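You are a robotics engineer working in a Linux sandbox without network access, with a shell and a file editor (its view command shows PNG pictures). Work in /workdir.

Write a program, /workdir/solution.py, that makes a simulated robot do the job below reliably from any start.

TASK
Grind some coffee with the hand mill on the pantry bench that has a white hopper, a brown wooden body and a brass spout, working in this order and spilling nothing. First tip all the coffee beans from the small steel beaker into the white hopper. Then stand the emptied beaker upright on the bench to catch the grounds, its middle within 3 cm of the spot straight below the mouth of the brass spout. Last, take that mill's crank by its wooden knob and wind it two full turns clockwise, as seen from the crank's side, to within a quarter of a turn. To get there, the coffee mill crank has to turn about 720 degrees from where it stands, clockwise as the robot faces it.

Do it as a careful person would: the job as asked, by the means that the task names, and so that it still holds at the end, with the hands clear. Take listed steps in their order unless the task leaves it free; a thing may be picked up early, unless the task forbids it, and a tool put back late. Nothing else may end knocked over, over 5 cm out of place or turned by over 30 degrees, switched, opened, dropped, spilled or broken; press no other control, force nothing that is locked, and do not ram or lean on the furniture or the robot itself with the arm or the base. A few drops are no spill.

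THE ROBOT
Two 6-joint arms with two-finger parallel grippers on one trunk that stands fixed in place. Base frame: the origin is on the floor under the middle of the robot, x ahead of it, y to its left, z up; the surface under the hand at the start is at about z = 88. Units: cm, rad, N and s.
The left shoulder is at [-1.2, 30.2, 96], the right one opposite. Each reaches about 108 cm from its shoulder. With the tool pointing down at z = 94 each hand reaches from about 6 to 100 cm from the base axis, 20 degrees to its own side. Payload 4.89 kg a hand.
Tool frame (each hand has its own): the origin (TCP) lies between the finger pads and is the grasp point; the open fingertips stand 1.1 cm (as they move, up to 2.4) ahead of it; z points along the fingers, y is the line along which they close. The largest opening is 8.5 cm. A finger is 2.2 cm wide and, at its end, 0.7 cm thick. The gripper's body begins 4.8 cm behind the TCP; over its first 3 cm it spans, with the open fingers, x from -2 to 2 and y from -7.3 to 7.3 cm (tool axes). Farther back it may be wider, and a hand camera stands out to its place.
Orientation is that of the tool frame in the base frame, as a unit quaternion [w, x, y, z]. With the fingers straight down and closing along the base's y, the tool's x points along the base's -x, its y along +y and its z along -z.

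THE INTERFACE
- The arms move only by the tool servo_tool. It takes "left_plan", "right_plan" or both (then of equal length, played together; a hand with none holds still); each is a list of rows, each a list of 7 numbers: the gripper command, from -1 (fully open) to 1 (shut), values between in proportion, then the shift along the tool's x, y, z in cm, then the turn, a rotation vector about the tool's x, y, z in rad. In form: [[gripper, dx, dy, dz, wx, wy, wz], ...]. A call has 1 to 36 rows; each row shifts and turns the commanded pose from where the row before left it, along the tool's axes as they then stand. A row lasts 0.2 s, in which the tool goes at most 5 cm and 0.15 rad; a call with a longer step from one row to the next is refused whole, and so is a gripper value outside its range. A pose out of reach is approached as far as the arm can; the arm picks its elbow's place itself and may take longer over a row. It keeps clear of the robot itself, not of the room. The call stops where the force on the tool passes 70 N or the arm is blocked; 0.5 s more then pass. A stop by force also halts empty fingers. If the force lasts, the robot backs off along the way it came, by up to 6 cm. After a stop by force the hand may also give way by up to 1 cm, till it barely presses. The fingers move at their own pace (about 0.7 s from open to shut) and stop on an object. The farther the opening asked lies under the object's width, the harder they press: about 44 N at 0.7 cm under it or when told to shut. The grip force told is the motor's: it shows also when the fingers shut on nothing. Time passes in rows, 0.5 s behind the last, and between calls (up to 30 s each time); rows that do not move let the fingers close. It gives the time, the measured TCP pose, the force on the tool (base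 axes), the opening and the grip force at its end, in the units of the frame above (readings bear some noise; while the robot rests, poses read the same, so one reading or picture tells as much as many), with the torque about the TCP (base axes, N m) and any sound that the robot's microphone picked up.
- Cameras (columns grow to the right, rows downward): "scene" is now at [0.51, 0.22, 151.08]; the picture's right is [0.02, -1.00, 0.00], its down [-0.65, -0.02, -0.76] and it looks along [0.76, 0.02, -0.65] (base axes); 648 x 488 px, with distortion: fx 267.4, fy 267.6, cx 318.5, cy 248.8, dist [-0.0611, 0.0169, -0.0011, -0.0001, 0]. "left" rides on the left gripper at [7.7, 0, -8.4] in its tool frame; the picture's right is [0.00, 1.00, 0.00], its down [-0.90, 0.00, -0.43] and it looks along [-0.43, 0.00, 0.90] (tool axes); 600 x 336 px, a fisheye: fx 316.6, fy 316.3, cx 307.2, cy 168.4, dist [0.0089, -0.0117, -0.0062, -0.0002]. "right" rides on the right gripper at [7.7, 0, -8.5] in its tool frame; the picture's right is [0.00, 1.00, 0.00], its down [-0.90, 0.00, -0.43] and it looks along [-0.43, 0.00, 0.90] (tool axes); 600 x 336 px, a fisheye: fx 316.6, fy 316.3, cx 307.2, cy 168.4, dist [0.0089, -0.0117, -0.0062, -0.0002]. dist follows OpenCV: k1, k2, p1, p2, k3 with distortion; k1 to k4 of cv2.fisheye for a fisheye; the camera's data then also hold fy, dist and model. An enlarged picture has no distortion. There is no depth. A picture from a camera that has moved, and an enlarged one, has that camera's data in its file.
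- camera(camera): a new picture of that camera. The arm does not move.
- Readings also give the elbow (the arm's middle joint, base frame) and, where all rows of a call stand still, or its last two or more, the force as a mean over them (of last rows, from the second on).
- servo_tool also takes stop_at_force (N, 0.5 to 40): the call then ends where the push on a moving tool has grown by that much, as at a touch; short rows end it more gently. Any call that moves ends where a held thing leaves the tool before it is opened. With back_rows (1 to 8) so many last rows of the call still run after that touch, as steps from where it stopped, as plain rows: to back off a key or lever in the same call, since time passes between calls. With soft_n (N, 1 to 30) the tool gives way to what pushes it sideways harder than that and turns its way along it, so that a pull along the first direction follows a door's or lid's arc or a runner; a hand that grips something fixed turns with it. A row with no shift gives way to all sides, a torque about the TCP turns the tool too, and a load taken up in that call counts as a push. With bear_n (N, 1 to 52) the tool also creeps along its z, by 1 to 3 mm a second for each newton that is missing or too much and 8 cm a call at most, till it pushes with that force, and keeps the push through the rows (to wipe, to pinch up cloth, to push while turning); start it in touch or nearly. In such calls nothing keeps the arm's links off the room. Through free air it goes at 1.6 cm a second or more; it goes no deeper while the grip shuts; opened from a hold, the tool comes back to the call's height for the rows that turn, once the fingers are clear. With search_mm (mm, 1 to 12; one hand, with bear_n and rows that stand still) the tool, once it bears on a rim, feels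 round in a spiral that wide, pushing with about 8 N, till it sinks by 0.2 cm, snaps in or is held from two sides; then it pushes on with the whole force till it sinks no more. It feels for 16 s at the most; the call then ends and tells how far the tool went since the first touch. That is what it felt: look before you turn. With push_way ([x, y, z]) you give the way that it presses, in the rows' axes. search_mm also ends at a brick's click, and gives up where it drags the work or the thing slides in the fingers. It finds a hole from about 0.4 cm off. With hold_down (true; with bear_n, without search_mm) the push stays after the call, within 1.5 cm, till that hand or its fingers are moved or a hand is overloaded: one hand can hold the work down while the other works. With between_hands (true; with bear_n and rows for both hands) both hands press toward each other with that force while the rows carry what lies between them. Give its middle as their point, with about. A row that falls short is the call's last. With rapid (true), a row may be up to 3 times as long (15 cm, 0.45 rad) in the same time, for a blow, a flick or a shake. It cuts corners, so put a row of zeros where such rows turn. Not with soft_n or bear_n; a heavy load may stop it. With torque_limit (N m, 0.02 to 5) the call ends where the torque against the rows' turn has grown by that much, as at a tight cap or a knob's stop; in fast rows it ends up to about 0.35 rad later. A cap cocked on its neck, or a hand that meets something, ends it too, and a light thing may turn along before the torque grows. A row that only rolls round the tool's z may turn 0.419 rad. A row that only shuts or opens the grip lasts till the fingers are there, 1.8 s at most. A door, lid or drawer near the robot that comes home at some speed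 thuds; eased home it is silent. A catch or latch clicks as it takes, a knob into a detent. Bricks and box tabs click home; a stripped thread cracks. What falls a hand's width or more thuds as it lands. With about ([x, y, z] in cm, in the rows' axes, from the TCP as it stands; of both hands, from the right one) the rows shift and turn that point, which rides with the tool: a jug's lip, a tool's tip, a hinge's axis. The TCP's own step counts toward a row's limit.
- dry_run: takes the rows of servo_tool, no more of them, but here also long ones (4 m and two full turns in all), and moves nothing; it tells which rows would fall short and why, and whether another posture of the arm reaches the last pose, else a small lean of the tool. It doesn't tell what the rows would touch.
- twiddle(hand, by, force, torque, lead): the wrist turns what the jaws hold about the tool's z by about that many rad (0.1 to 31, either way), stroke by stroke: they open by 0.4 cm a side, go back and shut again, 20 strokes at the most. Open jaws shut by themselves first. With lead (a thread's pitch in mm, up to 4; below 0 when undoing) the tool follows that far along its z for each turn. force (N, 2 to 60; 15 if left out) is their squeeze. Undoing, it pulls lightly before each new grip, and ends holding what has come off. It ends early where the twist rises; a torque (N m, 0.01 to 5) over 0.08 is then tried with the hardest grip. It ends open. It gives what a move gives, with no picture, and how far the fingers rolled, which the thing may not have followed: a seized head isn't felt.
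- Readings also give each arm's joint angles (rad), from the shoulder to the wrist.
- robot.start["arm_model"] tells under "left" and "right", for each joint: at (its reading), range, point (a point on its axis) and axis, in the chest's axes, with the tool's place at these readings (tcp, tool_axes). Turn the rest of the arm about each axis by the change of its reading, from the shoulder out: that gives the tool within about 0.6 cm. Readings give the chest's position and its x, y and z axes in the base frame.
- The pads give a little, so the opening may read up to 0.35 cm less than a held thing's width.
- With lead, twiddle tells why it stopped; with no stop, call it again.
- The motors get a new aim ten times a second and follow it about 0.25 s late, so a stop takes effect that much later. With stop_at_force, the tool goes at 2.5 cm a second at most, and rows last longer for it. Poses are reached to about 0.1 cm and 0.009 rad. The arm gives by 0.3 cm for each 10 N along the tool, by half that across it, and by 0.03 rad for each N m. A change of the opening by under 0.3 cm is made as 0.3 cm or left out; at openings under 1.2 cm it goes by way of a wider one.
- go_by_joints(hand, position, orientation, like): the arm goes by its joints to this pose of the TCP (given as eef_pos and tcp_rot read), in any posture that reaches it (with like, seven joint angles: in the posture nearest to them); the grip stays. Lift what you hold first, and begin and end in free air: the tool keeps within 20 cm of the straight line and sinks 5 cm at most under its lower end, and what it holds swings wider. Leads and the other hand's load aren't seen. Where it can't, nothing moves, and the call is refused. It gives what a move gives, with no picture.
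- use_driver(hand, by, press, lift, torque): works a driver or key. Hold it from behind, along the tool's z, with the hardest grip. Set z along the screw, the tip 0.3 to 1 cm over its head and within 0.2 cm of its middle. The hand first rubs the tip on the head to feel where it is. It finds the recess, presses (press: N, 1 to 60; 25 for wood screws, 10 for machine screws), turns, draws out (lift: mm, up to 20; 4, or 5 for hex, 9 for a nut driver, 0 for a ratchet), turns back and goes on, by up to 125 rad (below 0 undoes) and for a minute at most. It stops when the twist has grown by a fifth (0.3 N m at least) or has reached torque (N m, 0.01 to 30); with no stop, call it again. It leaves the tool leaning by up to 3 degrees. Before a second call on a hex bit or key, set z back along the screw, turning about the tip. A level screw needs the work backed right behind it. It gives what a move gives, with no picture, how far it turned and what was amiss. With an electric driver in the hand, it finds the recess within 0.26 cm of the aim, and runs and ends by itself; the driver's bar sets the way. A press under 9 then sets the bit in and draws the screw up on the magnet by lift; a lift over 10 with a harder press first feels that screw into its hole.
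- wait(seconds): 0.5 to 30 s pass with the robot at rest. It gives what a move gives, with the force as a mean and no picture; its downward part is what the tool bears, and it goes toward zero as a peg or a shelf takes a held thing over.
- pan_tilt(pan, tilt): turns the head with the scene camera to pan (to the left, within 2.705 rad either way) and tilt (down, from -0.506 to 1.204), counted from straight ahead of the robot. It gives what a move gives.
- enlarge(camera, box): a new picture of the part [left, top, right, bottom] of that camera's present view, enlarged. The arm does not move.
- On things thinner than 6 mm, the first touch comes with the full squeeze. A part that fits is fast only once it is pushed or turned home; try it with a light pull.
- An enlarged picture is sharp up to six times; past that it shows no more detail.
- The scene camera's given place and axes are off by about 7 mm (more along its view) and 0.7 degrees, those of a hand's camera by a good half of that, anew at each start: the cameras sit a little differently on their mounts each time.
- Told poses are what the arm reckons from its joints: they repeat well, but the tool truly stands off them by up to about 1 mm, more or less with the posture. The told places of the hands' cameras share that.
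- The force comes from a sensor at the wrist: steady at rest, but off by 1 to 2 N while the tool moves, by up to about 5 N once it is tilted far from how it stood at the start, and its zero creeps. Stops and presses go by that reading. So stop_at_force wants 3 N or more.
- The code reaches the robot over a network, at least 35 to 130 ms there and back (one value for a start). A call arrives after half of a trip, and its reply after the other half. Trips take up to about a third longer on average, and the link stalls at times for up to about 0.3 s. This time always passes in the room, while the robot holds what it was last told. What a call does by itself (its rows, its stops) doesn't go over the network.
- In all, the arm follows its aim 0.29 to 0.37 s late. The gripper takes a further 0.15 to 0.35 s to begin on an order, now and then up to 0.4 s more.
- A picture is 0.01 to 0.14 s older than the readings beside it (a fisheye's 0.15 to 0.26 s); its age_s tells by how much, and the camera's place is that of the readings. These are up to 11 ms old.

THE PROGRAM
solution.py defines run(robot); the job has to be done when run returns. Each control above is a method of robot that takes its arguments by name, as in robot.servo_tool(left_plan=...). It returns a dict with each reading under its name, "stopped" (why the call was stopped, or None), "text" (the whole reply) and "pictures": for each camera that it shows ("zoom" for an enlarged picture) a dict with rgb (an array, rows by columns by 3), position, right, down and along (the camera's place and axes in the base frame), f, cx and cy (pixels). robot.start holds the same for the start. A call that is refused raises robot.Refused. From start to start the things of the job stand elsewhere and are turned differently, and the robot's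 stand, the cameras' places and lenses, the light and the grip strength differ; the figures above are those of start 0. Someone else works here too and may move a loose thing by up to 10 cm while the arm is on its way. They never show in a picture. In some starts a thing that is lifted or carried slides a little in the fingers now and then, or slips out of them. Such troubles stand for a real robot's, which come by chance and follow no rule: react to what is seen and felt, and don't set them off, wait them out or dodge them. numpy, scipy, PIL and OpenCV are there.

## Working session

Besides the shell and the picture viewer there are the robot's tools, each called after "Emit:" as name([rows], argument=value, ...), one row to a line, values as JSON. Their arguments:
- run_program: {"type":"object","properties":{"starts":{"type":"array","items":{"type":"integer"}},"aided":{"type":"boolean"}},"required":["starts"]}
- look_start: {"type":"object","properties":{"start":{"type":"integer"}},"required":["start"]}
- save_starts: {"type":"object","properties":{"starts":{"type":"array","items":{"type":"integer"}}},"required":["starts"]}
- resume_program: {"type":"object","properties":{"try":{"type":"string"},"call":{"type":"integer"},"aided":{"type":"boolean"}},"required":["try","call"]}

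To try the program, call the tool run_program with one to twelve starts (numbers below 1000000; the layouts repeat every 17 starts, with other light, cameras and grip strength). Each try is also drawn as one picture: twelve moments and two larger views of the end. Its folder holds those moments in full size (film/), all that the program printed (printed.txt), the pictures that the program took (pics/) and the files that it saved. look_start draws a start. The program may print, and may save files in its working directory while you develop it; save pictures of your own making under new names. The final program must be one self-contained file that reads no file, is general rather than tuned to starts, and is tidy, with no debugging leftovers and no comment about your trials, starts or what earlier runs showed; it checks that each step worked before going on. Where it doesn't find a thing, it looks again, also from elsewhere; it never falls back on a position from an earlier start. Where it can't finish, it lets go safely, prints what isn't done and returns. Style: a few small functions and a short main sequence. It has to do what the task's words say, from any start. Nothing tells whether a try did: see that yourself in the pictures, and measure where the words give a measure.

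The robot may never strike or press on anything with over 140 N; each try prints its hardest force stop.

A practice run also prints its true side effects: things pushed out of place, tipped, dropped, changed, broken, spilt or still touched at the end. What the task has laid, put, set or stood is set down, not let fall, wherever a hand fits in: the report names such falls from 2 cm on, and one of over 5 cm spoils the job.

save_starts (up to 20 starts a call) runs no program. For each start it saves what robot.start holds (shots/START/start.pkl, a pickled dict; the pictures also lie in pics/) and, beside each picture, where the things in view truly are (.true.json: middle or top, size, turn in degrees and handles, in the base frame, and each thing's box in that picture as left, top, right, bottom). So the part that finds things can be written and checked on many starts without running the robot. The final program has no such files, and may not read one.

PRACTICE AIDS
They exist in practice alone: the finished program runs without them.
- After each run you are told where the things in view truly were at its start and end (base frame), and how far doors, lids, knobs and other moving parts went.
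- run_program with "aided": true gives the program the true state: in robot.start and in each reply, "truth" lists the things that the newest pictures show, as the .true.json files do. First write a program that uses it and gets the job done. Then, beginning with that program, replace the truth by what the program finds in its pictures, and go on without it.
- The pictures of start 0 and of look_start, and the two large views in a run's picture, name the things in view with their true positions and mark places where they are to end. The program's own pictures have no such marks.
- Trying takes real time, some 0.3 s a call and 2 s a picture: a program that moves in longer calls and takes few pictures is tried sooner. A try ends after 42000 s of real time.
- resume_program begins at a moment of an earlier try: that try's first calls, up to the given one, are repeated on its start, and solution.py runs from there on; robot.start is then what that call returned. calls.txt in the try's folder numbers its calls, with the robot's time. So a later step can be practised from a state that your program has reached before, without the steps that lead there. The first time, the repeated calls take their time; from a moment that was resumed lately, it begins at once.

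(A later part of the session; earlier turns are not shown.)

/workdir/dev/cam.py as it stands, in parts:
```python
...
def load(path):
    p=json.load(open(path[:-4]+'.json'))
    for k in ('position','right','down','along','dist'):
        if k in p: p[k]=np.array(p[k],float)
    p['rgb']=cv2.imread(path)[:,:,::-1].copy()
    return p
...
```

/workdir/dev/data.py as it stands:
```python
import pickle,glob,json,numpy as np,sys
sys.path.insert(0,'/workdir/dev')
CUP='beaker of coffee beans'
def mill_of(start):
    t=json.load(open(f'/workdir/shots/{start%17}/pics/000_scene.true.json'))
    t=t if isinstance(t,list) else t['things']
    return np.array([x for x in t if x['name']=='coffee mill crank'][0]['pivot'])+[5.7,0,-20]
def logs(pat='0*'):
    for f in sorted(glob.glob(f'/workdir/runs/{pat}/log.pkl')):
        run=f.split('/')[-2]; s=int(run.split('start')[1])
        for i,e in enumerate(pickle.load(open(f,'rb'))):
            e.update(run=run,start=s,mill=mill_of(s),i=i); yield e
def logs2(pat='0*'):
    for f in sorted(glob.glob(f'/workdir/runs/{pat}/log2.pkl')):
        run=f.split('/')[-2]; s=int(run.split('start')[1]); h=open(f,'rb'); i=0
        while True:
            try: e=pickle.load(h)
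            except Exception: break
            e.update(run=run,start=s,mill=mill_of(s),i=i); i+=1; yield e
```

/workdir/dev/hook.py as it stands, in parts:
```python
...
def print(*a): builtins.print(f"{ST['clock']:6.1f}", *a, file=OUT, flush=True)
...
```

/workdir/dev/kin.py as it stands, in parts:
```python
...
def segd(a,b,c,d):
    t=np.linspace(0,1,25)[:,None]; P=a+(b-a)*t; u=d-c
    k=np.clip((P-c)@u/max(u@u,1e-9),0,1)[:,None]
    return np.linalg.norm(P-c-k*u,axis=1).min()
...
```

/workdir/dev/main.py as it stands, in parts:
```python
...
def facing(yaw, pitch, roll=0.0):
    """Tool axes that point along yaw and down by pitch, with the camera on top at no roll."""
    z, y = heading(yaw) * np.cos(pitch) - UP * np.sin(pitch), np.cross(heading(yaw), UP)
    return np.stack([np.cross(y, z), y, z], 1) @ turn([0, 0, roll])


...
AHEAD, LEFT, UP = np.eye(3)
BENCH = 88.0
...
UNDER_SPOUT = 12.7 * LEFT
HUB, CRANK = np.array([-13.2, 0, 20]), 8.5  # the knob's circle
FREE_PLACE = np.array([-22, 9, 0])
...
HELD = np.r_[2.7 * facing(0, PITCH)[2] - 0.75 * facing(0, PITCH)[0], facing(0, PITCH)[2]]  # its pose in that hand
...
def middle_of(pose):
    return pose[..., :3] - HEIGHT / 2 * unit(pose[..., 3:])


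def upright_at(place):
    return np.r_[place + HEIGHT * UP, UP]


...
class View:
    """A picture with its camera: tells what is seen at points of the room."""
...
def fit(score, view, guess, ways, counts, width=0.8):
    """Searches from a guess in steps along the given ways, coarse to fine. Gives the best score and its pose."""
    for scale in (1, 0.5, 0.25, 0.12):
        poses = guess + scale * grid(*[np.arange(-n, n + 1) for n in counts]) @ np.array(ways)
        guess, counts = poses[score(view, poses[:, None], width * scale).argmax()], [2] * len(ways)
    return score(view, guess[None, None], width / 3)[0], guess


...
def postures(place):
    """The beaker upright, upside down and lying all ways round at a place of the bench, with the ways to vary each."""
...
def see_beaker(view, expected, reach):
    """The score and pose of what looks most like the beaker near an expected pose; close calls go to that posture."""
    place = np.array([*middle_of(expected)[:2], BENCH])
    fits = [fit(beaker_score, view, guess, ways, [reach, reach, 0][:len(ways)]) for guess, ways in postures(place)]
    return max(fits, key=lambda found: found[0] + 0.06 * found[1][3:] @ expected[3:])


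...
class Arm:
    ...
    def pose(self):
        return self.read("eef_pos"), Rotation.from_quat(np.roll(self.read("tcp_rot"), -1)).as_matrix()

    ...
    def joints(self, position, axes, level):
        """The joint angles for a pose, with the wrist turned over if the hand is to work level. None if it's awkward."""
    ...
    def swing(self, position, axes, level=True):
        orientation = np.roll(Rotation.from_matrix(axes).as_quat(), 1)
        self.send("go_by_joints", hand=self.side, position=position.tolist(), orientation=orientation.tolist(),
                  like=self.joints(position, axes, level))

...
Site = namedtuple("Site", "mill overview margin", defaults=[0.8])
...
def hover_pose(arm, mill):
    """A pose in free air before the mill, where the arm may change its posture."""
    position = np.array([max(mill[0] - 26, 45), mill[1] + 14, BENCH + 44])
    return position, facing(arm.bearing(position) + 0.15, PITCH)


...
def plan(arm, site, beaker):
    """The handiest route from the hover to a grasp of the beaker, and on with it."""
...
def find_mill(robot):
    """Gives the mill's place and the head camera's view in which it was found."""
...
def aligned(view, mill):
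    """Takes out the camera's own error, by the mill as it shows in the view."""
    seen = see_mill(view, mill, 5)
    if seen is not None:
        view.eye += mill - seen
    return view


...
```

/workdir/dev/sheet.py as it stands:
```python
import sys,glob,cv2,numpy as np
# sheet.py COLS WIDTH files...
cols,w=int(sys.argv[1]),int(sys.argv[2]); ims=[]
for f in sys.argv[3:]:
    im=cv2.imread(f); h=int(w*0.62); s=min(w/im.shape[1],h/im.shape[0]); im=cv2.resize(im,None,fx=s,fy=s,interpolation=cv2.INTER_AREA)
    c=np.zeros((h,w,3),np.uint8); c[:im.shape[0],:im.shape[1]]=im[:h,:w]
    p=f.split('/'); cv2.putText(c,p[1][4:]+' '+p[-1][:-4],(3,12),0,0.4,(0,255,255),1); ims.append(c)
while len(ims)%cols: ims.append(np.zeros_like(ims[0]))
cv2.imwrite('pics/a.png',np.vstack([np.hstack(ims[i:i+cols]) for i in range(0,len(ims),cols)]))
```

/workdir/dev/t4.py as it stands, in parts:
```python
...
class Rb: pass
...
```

```bash
cd /workdir && diff solution.py dev/main.py && echo same; cat runs/018_start23/calls.txt; ls runs/018_start23 runs/018_start23/pics runs/018_start23/film; cat runs/018_start23/printed.txt; cat dev/kin.py | head -60
```

```text
same
1 4.0 s servo_tool
runs/018_start23:
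calls.txt
film
film.png
pics
printed.txt
solution.py

runs/018_start23/film:
00_0s.png
01_0s.png
02_0s.png
03_0s.png
04_0s.png
05_0s.png
06_4s.png
07_4s.png
08_4s.png
09_4s.png
10_4s.png
11_4s.png

runs/018_start23/pics:
000_left.json
000_left.png
000_right.json
000_right.png
000_scene.json
000_scene.png
Stopped because a move was refused: it found no way there; nothing moved. Not done: ['tipping the beans into the hopper', 'standing the beaker under the spout', 'winding the crank']
import numpy as np, pickle
from scipy.spatial.transform import Rotation as Rot
UP=np.array([0,0,1.])
SIDE={'left':1,'right':-1}
def tool(yaw,pitch):
    z=np.array([np.cos(yaw)*np.cos(pitch),np.sin(yaw)*np.cos(pitch),-np.sin(pitch)])
    y=np.array([np.sin(yaw),-np.cos(yaw),0])
    return np.stack([np.cross(y,z),y,z],1)
def ik(hand,p,R,flip=True):
    s=SIDE[hand]; base=np.array([6,42.*s,96]); W=p-24.2*R[:,2]; v=W-base
    rho=np.hypot(*v[:2])
    if rho<13.5: return None
    az=np.arctan2(v[1],v[0])+s*np.arcsin(13.4/rho)
    d=np.array([np.cos(az),np.sin(az),0]); j=np.cross(UP,d); inner=-s*j
    d5=np.cross(R[:,2],j); d5/=np.linalg.norm(d5)   # forward for tool down
    if flip: d5=-d5
    W1=W-10*d5; r=(W1-base)@d; h=W1[2]-96; L=np.hypot(r,h)
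    c=(L*L-42.5**2-39.2**2)/(2*42.5*39.2)
    if abs(c)>1: return None
    q4=np.arccos(c); q2=np.arctan2(r,h)-np.arctan2(39.2*np.sin(q4),42.5+39.2*np.cos(q4))
    q5=q2+q4-np.arctan2(-d5[2],d5@d)
    q5=(q5+1.3)%(2*np.pi)-1.3
    q6=np.arccos(R[:,2]@inner)*(-1 if flip else 1)
    q7=-s*np.arctan2(np.cross(-d5,R[:,0])@R[:,2],-d5@R[:,0])
    E=base+42.5*(np.sin(q2)*d+np.cos(q2)*UP)
    W1f=W1-12.7*inner
    caps={'base':(base-10*UP,base+2*UP,6),'sh':(base+3.8*inner,base+15.8*inner,6),'upper':(base+13.8*inner,E+13.8*inner,5),
      'elbow':(E+2.7*inner,E+14.7*inner,5.8),'fore':(E+.7*inner,W1f,3.8),'w1':(W1f-2*inner,W1,4),'w2':(W1-d5,W+d5,4),
      'w3':(W-2*R[:,2],W+14*R[:,2],4),'cam':(p+R@[7.7,0,-9],p+R@[5,0,-11],2.5),'link':(p+R@[0,-5.3,-6.3],p+R@[0,5.3,-6.3],2.2)}
    return np.array([-s*az,q2,0,q4,q5,q6,q7]),caps
RANGE=np.array([[-2.96706, 2.96706], [-1.65806, 1.95477], [-1, 1], [0.03491, 2.86234], [-1.15192, 4.76475], [-2.96706, 2.96706], [-3.05433, 3.05433]])
def segd(a,b,c,d):
    t=np.linspace(0,1,25)[:,None]; P=a+(b-a)*t; u=d-c
    k=np.clip((P-c)@u/max(u@u,1e-9),0,1)[:,None]
    return np.linalg.norm(P-c-k*u,axis=1).min()
def selfclear(caps):
    out=[]
    mast=(np.array([-8,0,80.]),np.array([-6,0,155.]),4)
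    for a in ('w1','w2','w3','cam','link'):
        for b in ('base','sh','upper')+(('fore',) if a in('cam','link','w3') else ()):
            out.append((segd(*caps[a][:2],*caps[b][:2])-caps[a][2]-caps[b][2],a+'-'+b))
    for a in caps: out.append((segd(*caps[a][:2],*mast[:2])-caps[a][2]-4,a+'-mast'))
    return min(out)
def room(m):
    o=np.array([m[0],m[1],88.]); A=lambda *v:o+np.array(v,float)
    return {'hop':(A(0,0,27),A(0,0,28),6),'body':(A(0,0,5),A(0,0,20),7),'knob':(A(-14.3,0,11.5),A(-9,0,11.5),1.3),'arm':(A(-8,0,11.5),A(-8,0,20),1.5),
     'spout':(A(0,12.7,14),A(0,12.7,16.5),1.4),'dish':(A(-28,40,0),A(-28,47,0),4.5),'funnel':(A(-29,60,0),A(-29,60,11),2),'jar':(A(-30,-30,0),A(-30,-62,0),5),'jar2':(A(-30,-30,10),A(-30,-62,10),5),
     'press':(A(6,50,0),A(6,50,50),5),'scale':(A(3,-46,0),A(3,-46,20),13)}
def roomclear(caps,m):
    out=[]
    for a,(p,q,r) in caps.items():
        if a in('base','sh'): continue
        for b,(c,d,r2) in room(m).items(): out.append((segd(p,q,c,d)-r-r2,a+'-'+b))
        if a!='upper': out.append((min(p[2],q[2])-r-88,a+'-bench'))
        out.append((m[0]+19.5-max(p[0],q[0])-r,a+'-wall'))
    return min(out)
def fk(model,q):
    R=np.eye(3); t=np.zeros(3)
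    for a,pt,ax,qq in zip(model['at'],model['point'],model['axis'],q):
        r=Rot.from_rotvec(np.array(ax)*(qq-a)).as_matrix(); t=t+R@(np.array(pt)-r@pt); R=R@r
```

Emit:
save_starts(starts=[23,17])

```text
shots/23: start.pkl, pics/000_scene.true.json, pics/000_right.true.json, pics/000_left.true.json
shots/17: start.pkl, pics/000_scene.true.json, pics/000_right.true.json, pics/000_left.true.json
```

View /workdir/runs/018_start23/film.png

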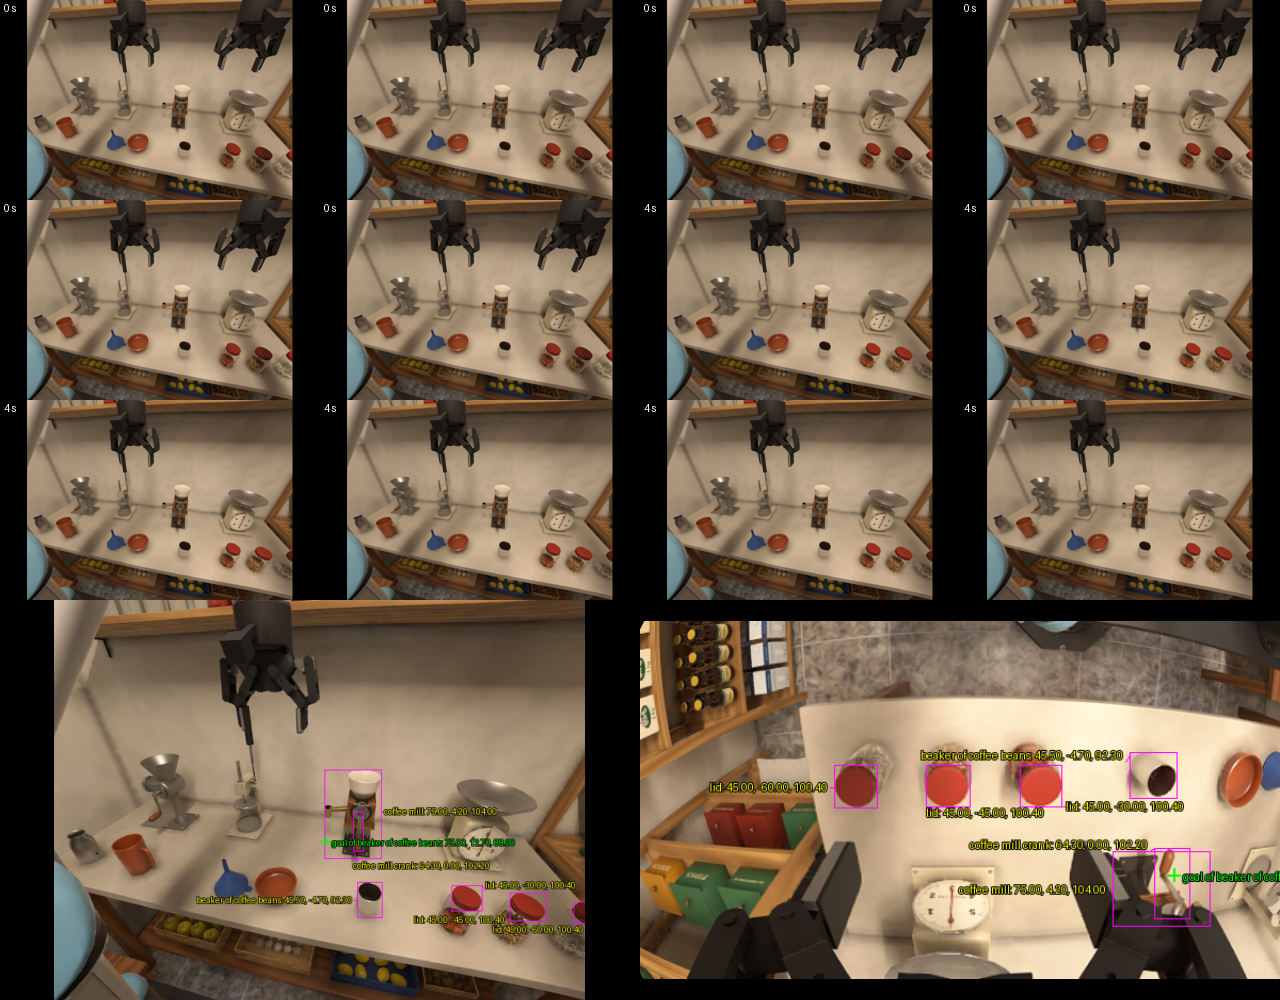

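```bash
cd /workdir && sed -n 60,80p dev/kin.py; cat > dev/t12.py <<'EOF'
import sys; sys.path.insert(0,'dev')
from t4 import *
import os
for s in sorted(int(x) for x in os.listdir('shots')):
    st=pickle.load(open(f'shots/{s}/start.pkl','rb')); r=Rb(); r.start=st; a=Arm(r,'left'); m=mill_of(s%17)
    print(s,np.array(st['left_eef_pos']).round(0),np.array(st['left_joint angles']),'->',np.array(a.joints(*hover_pose(a,m),True)),np.array(st['right_eef_pos']).round(0))
EOF
python dev/t12.py; cut -c1-60 runs/018_start17/calls.txt | sed -n 30,75p | tr '\n' ';'
```

```text
        r=Rot.from_rotvec(np.array(ax)*(qq-a)).as_matrix(); t=t+R@(np.array(pt)-r@pt); R=R@r
    return R@model['tcp']+t+[0,0,96],R@np.array(model['tool_axes']).T
if __name__=='__main__':
    np.set_printoptions(precision=2,suppress=True,linewidth=200)
    d=pickle.load(open('../shots/0/start.pkl','rb'))
    for h in SIDE:
        for fl in (True,False):
            R=tool(.3,.3)@Rot.from_rotvec([0,0,.4]).as_matrix()
            q,c=ik(h,np.array([50,3,100.]),R,fl); p,R2=fk(d['arm_model'][h],q); print(h,fl,q,p,np.abs(R-R2).max())
    for h in SIDE:
        print(h)
        for x in range(24,72,6):
            row=''
            for y in range(42,-30,-6):
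                ok=[]
                for yaw in range(-100,101,10):
                    good=True
                    for back in (0,8):
                        R=tool(np.radians(yaw),np.radians(15))
                        r=ik(h,np.array([x,y,93.5])-back*R[:,2],R)
                        if r is None or (r[0]<RANGE[:,0]+.05).any() or (r[0]>RANGE[:,1]-.05).any() or abs(np.sin(r[0][5]))<.4 or selfclear(r[1])[0]<3 or min(r[1]['w1'][0][2],r[1]['w1'][1][2])<100: good=False
0 [ 38.   7. 145.] [0.55 0.38 0.   0.16 0.54 1.57 0.55] -> [ 0.54 -0.09  0.    1.45 -0.43 -1.43 -0.03] [ 32. -22. 145.]
1 [ 36.  16. 145.] [0.38 0.07 0.   0.6  0.67 1.57 0.38] -> [ 0.32 -0.19  0.    1.53 -0.45 -1.39 -0.04] [ 37. -12. 145.]
2 [ 35.  16. 145.] [0.37 0.05 0.   0.62 0.67 1.57 0.37] -> [ 0.31 -0.09  0.    1.44 -0.43 -1.43 -0.03] [ 35. -17. 147.]
3 [ 37.  13. 145.] [0.43 0.14 0.   0.51 0.65 1.57 0.43] -> [ 0.4  -0.02  0.    1.37 -0.42 -1.46 -0.02] [ 33. -20. 145.]
4 [ 36.  14. 145.] [0.41 0.1  0.   0.56 0.66 1.57 0.41] -> [ 0.21 -0.26  0.    1.58 -0.47 -1.36 -0.05] [ 36. -14. 145.]
5 [ 34.  19. 145.] [ 0.32 -0.01  0.    0.68  0.67  1.57  0.31] -> [ 0.21 -0.16  0.    1.5  -0.44 -1.41 -0.04] [ 38.  -9. 145.]
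6 [ 34.  18. 145.] [0.33 0.01 0.   0.66 0.67 1.57 0.34] -> [ 0.21 -0.26  0.    1.58 -0.47 -1.36 -0.05] [ 36. -14. 145.]
7 [ 37.  13. 145.] [0.44 0.15 0.   0.5  0.65 1.57 0.44] -> [ 0.44 -0.18  0.    1.52 -0.45 -1.4  -0.04] [ 34. -18. 145.]
8 [ 35.  17. 145.] [0.35 0.02 0.   0.65 0.67 1.57 0.35] -> [ 0.31 -0.09  0.    1.44 -0.43 -1.43 -0.03] [ 35. -16. 145.]
9 [ 35.  18. 145.] [0.34 0.02 0.   0.65 0.67 1.57 0.34] -> [ 0.2  -0.35  0.    1.64 -0.5  -1.3  -0.06] [ 36. -14. 145.]
10 [ 36.  15. 145.] [0.39 0.07 0.   0.59 0.67 1.57 0.39] -> [ 0.44 -0.18  0.    1.52 -0.45 -1.4  -0.04] [ 41. -24. 145.]
11 [ 36.  15. 145.] [0.39 0.07 0.   0.59 0.67 1.57 0.39] -> [ 0.32 -0.19  0.    1.53 -0.45 -1.39 -0.04] [ 37. -13. 145.]
12 [ 36.  15. 145.] [0.4  0.09 0.   0.58 0.67 1.57 0.4 ] -> [ 0.33 -0.27  0.    1.59 -0.47 -1.35 -0.05] [ 34. -18. 145.]
13 [ 37.  12. 145.] [0.45 0.17 0.   0.48 0.65 1.57 0.45] -> [ 0.44 -0.18  0.    1.52 -0.45 -1.4  -0.04] [ 33. -20. 145.]
14 [ 37.  12. 145.] [0.46 0.18 0.   0.46 0.64 1.57 0.46] -> [ 0.44 -0.18  0.    1.52 -0.45 -1.4  -0.04] [ 33. -21. 145.]
15 [ 37.  13. 145.] [0.45 0.16 0.   0.49 0.65 1.57 0.44] -> [ 0.44 -0.18  0.    1.52 -0.45 -1.4  -0.04] [ 34. -19. 145.]
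16 [ 36.  15. 145.] [0.39 0.08 0.   0.58 0.67 1.57 0.39] -> [ 0.32 -0.19  0.    1.53 -0.45 -1.39 -0.04] [ 37. -11. 145.]
17 [ 37.  12. 145.] [0.46 0.19 0.   0.45 0.64 1.57 0.46] -> [ 0.54 -0.09  0.    1.45 -0.43 -1.43 -0.03] [ 34. -18. 145.]
23 [ 35.  16. 145.] [0.37 0.05 0.   0.62 0.67 1.57 0.37] -> [ 0.21 -0.26  0.    1.58 -0.47 -1.36 -0.05] [ 36. -14. 145.]
30 72.8 s camera;31 76.3 s servo_tool;32 78.7 s servo_tool;33 81.5 s servo_tool;34 82.4 s servo_tool;35 84.2 s servo_tool;36 86.2 s go_by_joints;37 87.3 s pan_tilt;38 87.4 s camera;39 87.5 s enlarge;40 94.4 s go_by_joints;41 97.2 s servo_tool;42 99.5 s servo_tool;43 99.6 s camera;44 101.5 s servo_tool;45 107.1 s servo_tool;46 109.3 s servo_tool;47 110.9 s servo_tool;48 112.7 s servo_tool;49 117.4 s servo_tool;50 121.0 s servo_tool;51 122.4 s servo_tool;52 123.4 s servo_tool;53 126.1 s servo_tool;54 128.7 s servo_tool;55 131.3 s servo_tool;56 135.0 s go_by_joints;57 136.1 s pan_tilt;58 136.3 s camera;59 136.5 s enlarge;60 140.6 s go_by_joints;61 141.7 s pan_tilt;62 141.8 s camera;63 141.9 s enlarge;64 149.8 s go_by_joints;65 152.7 s servo_tool;66 155.1 s servo_tool;67 155.2 s camera;68 157.1 s servo_tool;69 162.7 s servo_tool;70 164.7 s servo_tool;71 166.3 s servo_tool;72 167.2 s servo_tool;73 171.9 s servo_tool;74 175.7 s servo_tool;75 177.1 s servo_tool;
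```

```bash
cd /workdir && cat > dev/t13.py <<'EOF'
import sys; sys.path.insert(0,'dev')
from t4 import *
import os, kin
for s in sorted(int(x) for x in os.listdir('shots')):
    st=pickle.load(open(f'shots/{s}/start.pkl','rb')); r=Rb(); r.start=st; a=Arm(r,'left'); m=mill_of(s%17)
    q0=np.array(st['left_joint angles']); q1=np.array(a.joints(*hover_pose(a,m),True))
    P=np.array([kin.fk(st['arm_model']['left'],q0+(q1-q0)*t)[0] for t in np.linspace(0,1,41)])
    d=max(kin.segd(p,p,P[0],P[-1]) for p in P)
    print(s,round(d,1),round(P[:,2].min()-min(P[0,2],P[-1,2]),1),P[20])
print(st['arm_model']['left'].keys())
EOF
python dev/t13.py; for r in runs/01[78]_*; do echo $r $(sed -n 1,2p $r/calls.txt | cut -d' ' -f2); done
```

```text
0 25.3 0.0 [ 23.21 -12.26 152.2 ]
1 23.8 0.0 [ 25.93  -5.29 150.39]
2 24.0 0.0 [ 28.7   -5.87 150.49]
3 24.5 0.0 [ 28.17  -9.   150.78]
4 21.3 0.0 [ 26.71  -3.87 150.42]
5 23.2 0.0 [ 29.32  -3.19 150.31]
6 22.6 0.0 [ 26.51  -2.55 150.14]
7 25.1 0.0 [ 23.26  -7.59 150.71]
8 24.5 0.0 [ 28.72  -5.42 150.42]
9 22.5 0.0 [ 24.31  -1.84 149.9 ]
10 25.7 0.0 [ 23.23  -6.57 150.41]
11 23.6 0.0 [ 25.98  -5.38 150.38]
12 23.8 0.0 [ 23.7   -4.77 150.35]
13 25.0 0.0 [ 23.3   -7.83 150.72]
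14 24.8 0.0 [ 23.27  -8.08 150.9 ]
15 25.0 0.0 [ 23.25  -7.74 150.77]
16 23.5 0.0 [ 25.94  -5.49 150.45]
17 26.3 0.0 [ 22.88 -10.1  150.89]
23 22.0 0.0 [ 26.62  -3.16 150.22]
dict_keys(['at', 'range', 'point', 'axis', 'slides', 'tcp', 'tool_axes'])
runs/017_start14 3.3 7.5
runs/017_start15 3.6 7.8
runs/017_start16 4.3 8.5
runs/017_start18 4.3 8.5
runs/017_start19 3.6 7.9
runs/017_start21 4.3 8.4
runs/018_start1004 3.9 8.1
runs/018_start17 3.5 7.8
runs/018_start20 3.7 8.0
runs/018_start22 4.5 8.7
runs/018_start23 4.0
runs/018_start24 3.5 7.7
runs/018_start25 3.8 8.0
runs/018_start26 4.1 8.2
runs/018_start27 3.1 7.4
runs/018_start28 4.3 8.5
runs/018_start29 3.7 7.9
runs/018_start30 3.6 7.8
```

```bash
cd /workdir && cat > dev/exp1.py <<'EOF'


def run(robot):
    np.set_printoptions(precision=2, suppress=True, linewidth=200)
    left = Arm(robot, "left"); mill = np.array([75., 0, 88])
    home = left.pose(); q0 = robot.start["left_joint angles"]
    def attempt(tag, p, R, level):
        try:
            t = left.reply["clock"]; left.swing(p, R, level); print(tag, "ok", round(left.reply["clock"] - t, 1)); return True
        except Mishap as m:
            print(tag, "REFUSED"); return False
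    rng = np.random.default_rng(0)
    import pickle
    st = pickle.load(open("/workdir/shots/23/start.pkl", "rb")) if False else None
    p, R = hover_pose(left, np.array(MILL23))
    for k in range(4):
        if attempt(f"same {k}", p, R, True): break
EOF
python - <<'EOF'
import sys; sys.path.insert(0,'dev')
from t4 import *
st=pickle.load(open('shots/23/start.pkl','rb')); r=Rb(); r.start=st
print(repr(find_mill(r)[0].tolist()))
open('dev/m23.txt','w').write('\nMILL23 = '+repr(find_mill(r)[0].tolist())+'\n')
EOF
cat dev/main.py dev/m23.txt dev/exp1.py > solution.py
```

```text
[75.38, -0.25, 88.0]
```

Emit:
resume_program(try="018_start23", call=1)

```text
start 23: the program ran to its end; ended at 8 s after 2 calls; force stops 0; side effects: none; picture: runs/020_start23/film.png
truly, at the start (base frame, cm): beaker of coffee beans middle [45.5, -4.7, 92.3], turned 27.0 degrees; coffee mill middle [75.0, 4.2, 104.0], turned -90.0 degrees; coffee mill spout top [75.0, 12.7, 88.0], turned -90.0 degrees; coffee mill crank middle [64.3, 0.0, 102.2], turned to 0.0 degrees (shut 0.0, open 360.0)
truly, at the end (base frame, cm): beaker of coffee beans middle [45.5, -4.7, 92.3], turned 27.0 degrees; coffee mill middle [75.0, 4.2, 104.0], turned -90.0 degrees; coffee mill spout top [75.0, 12.7, 88.0], turned -90.0 degrees; coffee mill crank middle [64.3, 0.0, 102.2], turned to 0.0 degrees (shut 0.0, open 360.0); lid middle [45.0, -45.0, 100.4], turned -90.0 degrees; lid middle [45.0, -30.0, 100.4], turned -90.0 degrees; small clay dish middle [47.0, 25.4, 89.8], turned 90.0 degrees; lid middle [45.0, -60.0, 100.4], turned -90.0 degrees
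truly, parts that move: coffee mill crank turns from 0 (shut) to 360 (open) degrees: 0 at the start, 0 to 0 on the way, 0 at the end
same 0 REFUSED
same 1 ok 4.2
```

```bash
cd /workdir && cat > dev/exp1.py <<'EOF'


def run(robot):
    np.set_printoptions(precision=2, suppress=True, linewidth=200)
    left, right = Arm(robot, "left"), Arm(robot, "right"); rng = np.random.default_rng(0)
    def attempt(arm, p, R, level):
        for k in range(6):
            try:
                t = arm.reply["clock"]; arm.swing(p, R, level); return str(k) if k else "."
            except Mishap as m:
                if "no way" not in str(m): return f"[{m}]"
        return "X"
    mill = np.array([75., 0, 88]); site = Site(mill, View(robot.start["pictures"]["scene"]) if "scene" in robot.start.get("pictures", {}) else View(robot.camera(camera="scene")["pictures"]["scene"]))
    P = np.array([52, 32, BENCH + 52]), facing(-0.2, 0.35)
    home = left.pose(); out = ""
    for k in range(12):
        m = np.array([rng.choice([60, 65, 70, 75, 80]), rng.choice([-15, -10, -5, 0]), 88.])
        out += attempt(left, *hover_pose(left, m), True) + attempt(left, *home, False) + " "
    print("first swing and back", out); out = ""
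    attempt(left, *P, True)
    for k in range(45):
        m = np.array([rng.choice([60, 65, 70, 75, 80]), rng.choice([-15, -10, -5, 0]), 88.])
        g = [g for g, w in postures(m + [rng.normal(-19, 5), rng.normal(9, 6), 0])][1 + rng.integers(25)]
        try: route = plan(left, site._replace(mill=m), g)
        except Unfinished: continue
        a = attempt(left, *route.hover, route.level); b = attempt(left, *P, True); out += a + b + " "
        if a + b != "..": print(a, b, np.array(left.joints(*route.hover, route.level)))
    print("park, hover", out); out = ""
    home = right.pose()
    for k in range(12):
        m = np.array([rng.choice([60, 65, 70, 75, 80]), rng.choice([-15, -10, -5, 0]), 88.])
        out += attempt(right, np.array([max(m[0] - 27, 42), m[1] - 10, BENCH + 42]), facing(0.2, 0.2), True) + attempt(right, *home, False) + " "
    print("right", out)
EOF
cat dev/main.py dev/exp1.py > solution.py
```

```text
(no output)
```

Emit:
resume_program(try="018_start23", call=1)

```text
start 23: the program ran to its end; ended at 562 s after 138 calls; force stops 0; side effects: none; picture: runs/021_start23/film.png
truly, at the start (base frame, cm): beaker of coffee beans middle [45.5, -4.7, 92.3], turned 27.0 degrees; coffee mill middle [75.0, 4.2, 104.0], turned -90.0 degrees; coffee mill spout top [75.0, 12.7, 88.0], turned -90.0 degrees; coffee mill crank middle [64.3, 0.0, 102.2], turned to 0.0 degrees (shut 0.0, open 360.0)
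truly, at the end (base frame, cm): beaker of coffee beans middle [45.5, -4.7, 92.3], turned 27.0 degrees; coffee mill middle [75.0, 4.2, 104.0], turned -90.0 degrees; coffee mill spout top [75.0, 12.7, 88.0], turned -90.0 degrees; coffee mill crank middle [64.3, 0.0, 102.2], turned to 0.0 degrees (shut 0.0, open 360.0); burger press lever middle [81.0, 45.2, 123.0], turned to 0.0 degrees (shut 0.0, open 100.0); lid middle [45.0, -45.0, 100.4], turned -90.0 degrees; jar of bottled tomatoes middle [76.4, 35.8, 174.2], turned -87.0 degrees; jar of bottled tomatoes middle [76.2, 26.4, 174.2], turned -78.0 degrees; lid middle [45.0, -30.0, 100.4], turned -90.0 degrees; jar of bottled tomatoes middle [76.3, 45.4, 174.2], turned -78.0 degrees; jar of bottled tomatoes middle [76.4, 17.1, 174.2], turned -86.0 degrees; lid middle [45.0, -60.0, 100.4], turned -90.0 degrees
truly, parts that move: coffee mill crank turns from 0 (shut) to 360 (open) degrees: 0 at the start, 0 to 0 on the way, 0 at the end; burger press lever turns from 0 (shut) to 100 (open) degrees: 0 at the start, 0 to 0 on the way, 0 at the end; scale pan slides from -1 (shut) to 21 (open) mm: 0 at the start, 0 to 0 on the way, 0 at the end; scale needle turns from -20 (shut) to 320 (open) degrees: 0 at the start, 0 to 0 on the way, 0 at the end
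first swing and back .. .. .. .. .. .. .. .. .. .. .. .. 
park, hover .. .. .. .. .. .. .. .. .. .. .. .. .. .. .. .. .. .. .. .. .. .. .. .. .. .. .. .. .. .. .. .. .. .. .. .. .. .. .. .. .. .. .. .. 
right .. .. .. .. .. .. .. .. .. .. .. ..
```

```bash
cd /workdir && cp dev/main.py solution.py && ls runs/018_start1004/pics | grep png | tr '\n' ' '; python dev/sheet.py 4 320 $(ls runs/018_start1004/pics/*_{left,zoom}.png | sort | sed -n 12,35p)
```

```text
000_left.png 000_right.png 000_scene.png 004_left.png 007_scene.png 008_zoom.png 013_left.png 017_left.png 022_left.png 026_left.png 028_left.png 031_left.png 037_left.png 038_left.png 050_scene.png 051_zoom.png 056_left.png 065_scene.png 066_zoom.png 071_left.png 080_scene.png 081_zoom.png 086_left.png 094_scene.png 095_zoom.png 100_left.png 108_scene.png 109_zoom.png 114_left.png 122_scene.png 123_zoom.png 128_left.png 143_scene.png 144_zoom.png 148_left.png 165_scene.png 166_zoom.png 170_left.png 174_left.png 178_left.png 189_scene.png 190_zoom.png 193_right.png 234_right.png 239_scene.png 240_zoom.png 
```

View /workdir/pics/a.png

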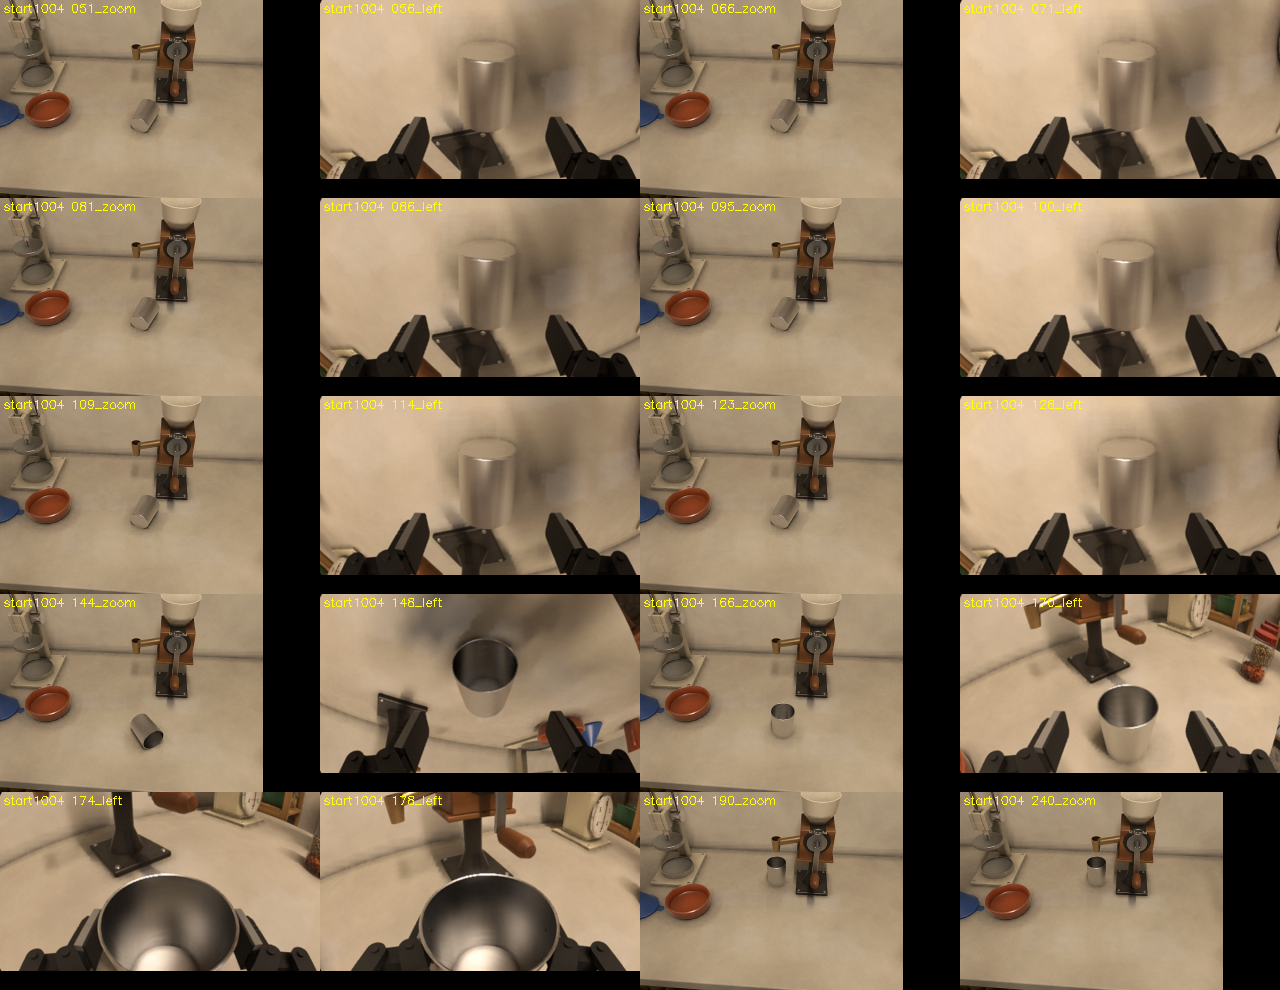

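```bash
cd /workdir && cat runs/018_start1004/pics/056_left.json | head -c 600; echo; cat > dev/pic.py <<'EOF'
import sys,json,glob; sys.path.insert(0,'dev')
from t4 import *
def load(f):
    d=json.load(open(f[:-4]+'.json')); d['rgb']=cv2.imread(f)[...,::-1].copy(); return View(d)
def kind(b): return ("U" if b[5] > .9 else "D" if b[5] < -.9 else "L%d" % np.degrees(np.arctan2(b[4], b[3]))) + " " + str(middle_of(b))
EOF
cat > dev/t14.py <<'EOF'
from pic import *
m=mill_of(1004%17); F=sorted(glob.glob('runs/018_start1004/pics/*.png'))
for z,l in ((51,56),(66,71),(81,86),(95,100),(109,114),(123,128),(144,148),(166,170)):
    s,b=see_beaker(aligned(load(f'runs/018_start1004/pics/{z:03d}_zoom.png'),m),upright_at(m+FREE_PLACE),32)
    v=load(f'runs/018_start1004/pics/{l:03d}_left.png'); s2,b2=see_beaker(v,b,12)
    print(z,round(s,2),kind(b),'|',round(s2,2),kind(b2))
EOF
PYTHONPATH=dev python dev/t14.py
```

```text
{"position": [48.09, 7.32, 107.51], "right": [0.3271, 0.945, 0.0047], "down": [0.7589, -0.2656, 0.5946], "along": [0.5631, -0.191, -0.804], "f": 316.6, "cx": 307.2, "cy": 168.4, "fy": 316.3, "dist": [0.0089, -0.0117, -0.0062, -0.0002], "model": "fisheye", "age_s": 0.19}Traceback (most recent call last):
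  File "/workdir/dev/t14.py", line 1, in <module>
    from pic import *
  File "/workdir/dev/pic.py", line 2, in <module>
    from t4 import *
  File "/workdir/dev/t4.py", line 2, in <module>
    from data import *; import main as M; from main import *
                        ^^^^^^^^^^^^^^^^
  File "/workdir/dev/main.py", line 9, in <module>
    import cv2
ModuleNotFoundError: No module named 'cv2'
```

```bash
cd /workdir && python dev/t14.py
```

```text
51 0.76 L-19 [59.07  3.72 91.15] | 0.47 L-19 [58.96  4.09 91.15]
66 0.77 L-19 [59.02  3.74 91.15] | 0.48 L-21 [58.8   3.86 91.15]
81 0.75 L-19 [59.07  3.72 91.15] | 0.46 L-17 [59.05  3.94 91.16]
95 0.75 L-20 [59.02  3.74 91.15] | 0.5 L-21 [58.8   3.98 91.15]
109 0.77 L-19 [59.02  3.74 91.15] | 0.51 L-19 [58.84  4.09 91.15]
123 0.76 L-19 [59.07  3.72 91.15] | 0.52 L-20 [58.85  3.97 91.15]
144 0.98 L-146 [50.49  2.86 91.15] | 0.82 L-147 [50.52  2.68 91.16]
166 0.69 U [53.25  4.   92.25] | 0.66 U [53.12  3.62 92.25]
```

```bash
cd /workdir && cat > dev/t15.py <<'EOF'
from pic import *
from multiprocessing import Pool
import os
def one(run):
    s=int(run.split('start')[1]); m=mill_of(s%17); F=sorted(glob.glob(run+'/pics/*.png')); out=[run[5:]]
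    L=[f for f in F if f.endswith('left.png')]
    if len(L)<2: return out[0]
    out.append('mill head %.2f hand %.2f'%(fit(mill_score,load(run+'/pics/000_scene.png'),m,[AHEAD,LEFT],[5,5])[0],fit(mill_score,load(L[1]),m,[AHEAD,LEFT],[5,5])[0]))
    T=json.load(open(f'shots/{s%17}/pics/000_scene.true.json')); T=T if isinstance(T,list) else T['things']; c=np.array([x for x in T if x['name']==CUP][0]['centre'])
    first=True
    for i,f in enumerate(F):
        if f.endswith('zoom.png'):
            sc,b=see_beaker(aligned(load(f),m),upright_at(m+FREE_PLACE),32); t=f'{kind(b).split()[0]} {sc:.2f}'
            if first: t+=f' off {np.linalg.norm((middle_of(b)-c)[:2]):.1f}'
            if i+1<len(F) and F[i+1].endswith('left.png'):
                s2,b2=see_beaker(load(F[i+1]),b,12); t+=f'>{s2:.2f} d{np.linalg.norm((b2-b)*[1,1,1,8,8,8]):.1f}'
            else: t+=f' spot {np.linalg.norm((b[:3]-m-UNDER_SPOUT)[:2]):.1f}'
            out.append(t); first=False
    return ' | '.join(out)
if __name__=='__main__':
    with Pool(2) as P:
        for r in P.map(one,sorted(sum((glob.glob(f'runs/{a}_*') for a in sys.argv[1:]),[]))): print(r)
EOF
time python dev/t15.py 017 018
```

```text
017_start14 | mill head 0.53 hand 0.45 | U 0.74 off 0.0>0.79 d0.7 | L-87 0.75>0.88 d3.3 | L-148 0.99>0.86 d0.9 | U 0.71>0.78 d0.7 | U 0.78 spot 0.5 | U 0.79 spot 0.6
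017_start15 | mill head 0.53 hand 0.46 | U 0.73 off 0.3>0.80 d0.4 | L-48 0.84>0.70 d0.8 | L-160 1.00>0.88 d0.7 | U 0.68>0.74 d0.3 | U 0.73 spot 0.7 | U 0.73 spot 1.1
017_start16 | mill head 0.53 hand 0.44 | U 0.74 off 0.7>0.77 d0.7 | U 0.82 spot 1.1 | U 0.80 spot 1.2
017_start18 | mill head 0.51 hand 0.45 | U 0.74 off 0.3>0.64 d0.7 | L-32 0.76>0.64 d0.6 | L-112 0.77>0.79 d0.9 | U 0.69>0.73 d1.1 | U 0.74 spot 0.5 | U 0.75 spot 0.5
017_start19 | mill head 0.55 hand 0.44 | U 0.86 off 0.8>0.98 d1.5 | U 0.79 spot 1.0 | U 0.80 spot 1.1
017_start21 | mill head 0.57 hand 0.42 | U 0.75 off 0.6>0.77 d0.7 | U 0.76 spot 0.5 | U 0.76 spot 0.4
018_start1004 | mill head 0.55 hand 0.42 | U 0.74 off 0.3>0.64 d0.5 | L-19 0.76>0.47 d0.4 | L-19 0.77>0.48 d0.4 | L-19 0.75>0.46 d0.5 | L-20 0.75>0.50 d0.3 | L-19 0.77>0.51 d0.4 | L-19 0.76>0.52 d0.4 | L-146 0.98>0.82 d0.3 | U 0.69>0.66 d0.4 | U 0.76 spot 0.8 | U 0.74 spot 1.0
018_start17 | mill head 0.49 hand 0.44 | U 0.73 off 0.9>0.75 d1.0 | L-65 0.77>0.72 d0.4 | L-160 0.97 spot 26.6 | L-160 0.96>0.92 d0.3 | U 0.62>0.75 d0.6 | U 0.77 spot 0.5 | U 0.76 spot 0.6
018_start20 | mill head 0.53 hand 0.45 | U 0.77 off 0.2>0.80 d1.0 | U 0.77 spot 0.6 | U 0.79 spot 0.7
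018_start22 | mill head 0.55 hand 0.46 | U 0.74 off 0.3>0.78 d0.4 | U 0.69 spot 1.0 | U 0.72 spot 1.1
018_start23
018_start24 | mill head 0.50 hand 0.45 | U 0.77 off 0.2>0.81 d0.3 | U 0.77 spot 1.1 | U 0.78 spot 1.1
018_start25 | mill head 0.53 hand 0.44 | U 0.77 off 0.9>0.75 d1.6 | L-17 0.70>0.56 d0.6 | U 0.72>0.66 d1.2 | U 0.78 spot 0.3 | U 0.79 spot 0.3
018_start26 | mill head 0.52 hand 0.46 | U 0.74 off 0.3>0.80 d0.4 | U 0.72 spot 0.6 | U 0.72 spot 0.5
018_start27 | mill head 0.52 hand 0.31 | U 0.77 off 0.1>0.79 d0.5 | U 0.79 spot 0.5 | U 0.79 spot 0.4
018_start28 | mill head 0.56 hand 0.44 | U 0.75 off 0.1>0.73 d0.4 | U 0.80 spot 0.5 | U 0.79 spot 0.4
018_start29 | mill head 0.54 hand 0.45 | U 0.74 off 0.1>0.83 d0.4 | U 0.76 spot 0.1 | U 0.78 spot 0.1
018_start30 | mill head 0.50 hand 0.43 | U 0.89 off 0.2>0.90 d0.4 | U 0.79 spot 0.8 | U 0.79 spot 0.8
real	2m9.130s
user	3m54.584s
sys	0m0.963s
```

```bash
cd /workdir && cat > dev/t16.py <<'EOF'
from pic import *
from multiprocessing import Pool
st=pickle.load(open('shots/0/start.pkl','rb')); r=Rb(); r.start=st
p0,R0=Arm(r,'left').pose(); v0=View(st['pictures']['left']); E=(v0.eye-p0)@R0; A=v0.axes@R0
def tool(v): R=v.axes.T@A; return v.eye-R@E,R
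def one(run):
    s=int(run.split('start')[1]); m=mill_of(s%17); F=sorted(glob.glob(run+'/pics/*.png')); out=[run[5:]]; t=''
    for i,f in enumerate(F[3:],3):
        if f.endswith('left.png') and F[i-1].endswith('left.png'):
            v=load(f); position,axes=tool(v); x,y,z=axes.T
            ways = [np.r_[0.25 * x, 0, 0, 0], np.r_[0.25 * y, 0, 0, 0], np.r_[0.25 * z, 0, 0, 0], np.r_[0, 0, 0, 0.07 * z]]
            sc,pose=fit(mouth_score, v, np.r_[position + axes @ HELD[:3], axes @ HELD[3:]], ways, [9, 2, 6, 3], 0.15)
            t+=f' {sc*100:.0f}/{np.linalg.norm((pose[:3]-position)@axes-HELD[:3]):.1f}'
        if f.endswith('right.png'):
            v=load(f); ms,seen=fit(mill_score,v,m,[AHEAD,LEFT],[3,3]); sc,pose=fit(knob_score,v,np.r_[(m+2*seen)/3+HUB,0],[[0,0,0,.05]],[63])
            out.append(f'mill {ms:.2f} {(seen-m)[:2].round(1)} knob {sc:.2f}')
    return ' | '.join(out)+' |'+t
if __name__=='__main__':
    with Pool(2) as P:
        for r in P.map(one,sorted(sum((glob.glob(f'runs/{a}_*') for a in sys.argv[1:]),[]))): print(r)
EOF
time python dev/t16.py 017 018
```

```text
017_start14 | mill 0.63 [-0.4  0.4] knob 0.59 | mill 0.62 [-0.4  0.4] knob 0.58 | 98/0.9 99/1.9 99/1.8 99/1.8 99/1.9 81/1.6 81/1.6 88/1.0 89/1.3
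017_start15 | mill 0.66 [-0.2  0.4] knob 0.56 | mill 0.66 [-0.1  0.5] knob 0.57 | 99/0.2 99/0.5 99/0.5 99/0.5 95/0.5 88/0.6 88/0.7 90/0.2 94/0.5
017_start16 | mill 0.64 [0.  0.4] knob 0.58 | mill 0.62 [-0.1  0.5] knob 0.54 | 85/0.5 78/1.0 78/0.8 78/0.8 74/0.8 74/0.8 74/0.8 71/0.7
017_start18 | mill 0.50 [1. 0.] knob 0.56 | mill 0.51 [1. 0.] knob 0.54 | 99/0.4 99/0.6 99/0.6 99/0.6 99/0.6 90/0.5 90/0.5 90/0.6 92/0.9
017_start19 | mill 0.62 [-0.1  0.4] knob 0.55 | mill 0.62 [-0.1  0.4] knob 0.57 | 99/0.3 99/0.3 99/0.4 99/0.4 94/0.3 85/0.3 85/0.4 92/0.3
017_start21 | mill 0.62 [-0.5  0.1] knob 0.57 | mill 0.63 [-0.5  0.2] knob 0.56 | 98/0.2 98/0.2 99/0.2 99/0.2 93/0.3 92/0.2 92/0.2 94/0.2
018_start1004 | mill 0.63 [0.6 0. ] knob 0.56 | mill 0.63 [0.6 0. ] knob 0.57 | 85/0.6 85/1.3 85/1.3 85/1.3 85/1.3 82/1.3 82/1.3 80/0.6 81/0.7
018_start17 | mill 0.53 [0.  0.4] knob 0.56 | mill 0.52 [0.1 0.4] knob 0.58 | 95/0.6 78/1.7 78/1.6 78/1.7 74/1.7 70/1.5 70/1.5 87/0.6 89/0.6
018_start20 | mill 0.63 [ 0.1 -0.4] knob 0.56 | mill 0.61 [ 0.1 -0.4] knob 0.55 | 99/0.4 99/0.5 99/0.5 99/0.5 99/0.5 88/0.5 88/0.5 93/0.5
018_start22 | mill 0.61 [-0.8  0.2] knob 0.57 | mill 0.62 [-0.5  0.1] knob 0.56 | 99/0.7 99/0.7 99/0.7 99/0.7 99/0.8 76/0.6 76/0.6 93/0.7
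018_start23 |
018_start24 | mill 0.58 [-0.2 -0.1] knob 0.56 | mill 0.54 [-0.2  0.1] knob 0.55 | 99/0.6 99/0.6 99/0.6 99/0.5 99/0.5 91/0.8 91/0.8 80/0.8
018_start25 | mill 0.64 [ 0.2 -0.5] knob 0.56 | mill 0.62 [ 0.4 -0.5] knob 0.57 | 99/0.3 85/1.6 77/1.1 74/1.1 74/1.1 62/1.0 62/1.0 86/0.3 92/0.4
018_start26 | mill 0.63 [-0.8 -0.1] knob 0.59 | mill 0.62 [-0.6 -0.2] knob 0.59 | 99/0.6 85/1.5 85/1.4 88/1.4 82/1.5 80/1.5 80/1.5 78/1.4
018_start27 | mill 0.59 [-0.2  0.5] knob 0.54 | mill 0.57 [-0.1  0.4] knob 0.55 | 99/0.5 99/0.6 99/0.6 99/0.6 99/0.3 90/0.3 90/0.3 88/0.3
018_start28 | mill 0.63 [0. 0.] knob 0.56 | mill 0.64 [0. 0.] knob 0.55 | 84/0.4 85/0.3 85/0.4 85/0.4 85/0.4 83/0.7 83/0.7 81/0.8
018_start29 | mill 0.67 [0.5 0.5] knob 0.54 | mill 0.66 [0.5 0.5] knob 0.56 | 98/0.5 98/0.6 99/0.6 99/0.6 95/0.7 91/0.6 92/0.6 90/0.6
018_start30 | mill 0.60 [0.1 0.1] knob 0.55 | mill 0.59 [0.1 0.1] knob 0.55 | 93/0.2 99/0.5 99/0.5 99/0.4 99/0.5 89/0.5 89/0.5 89/0.5
real	0m10.471s
user	0m17.965s
sys	0m1.260s
```

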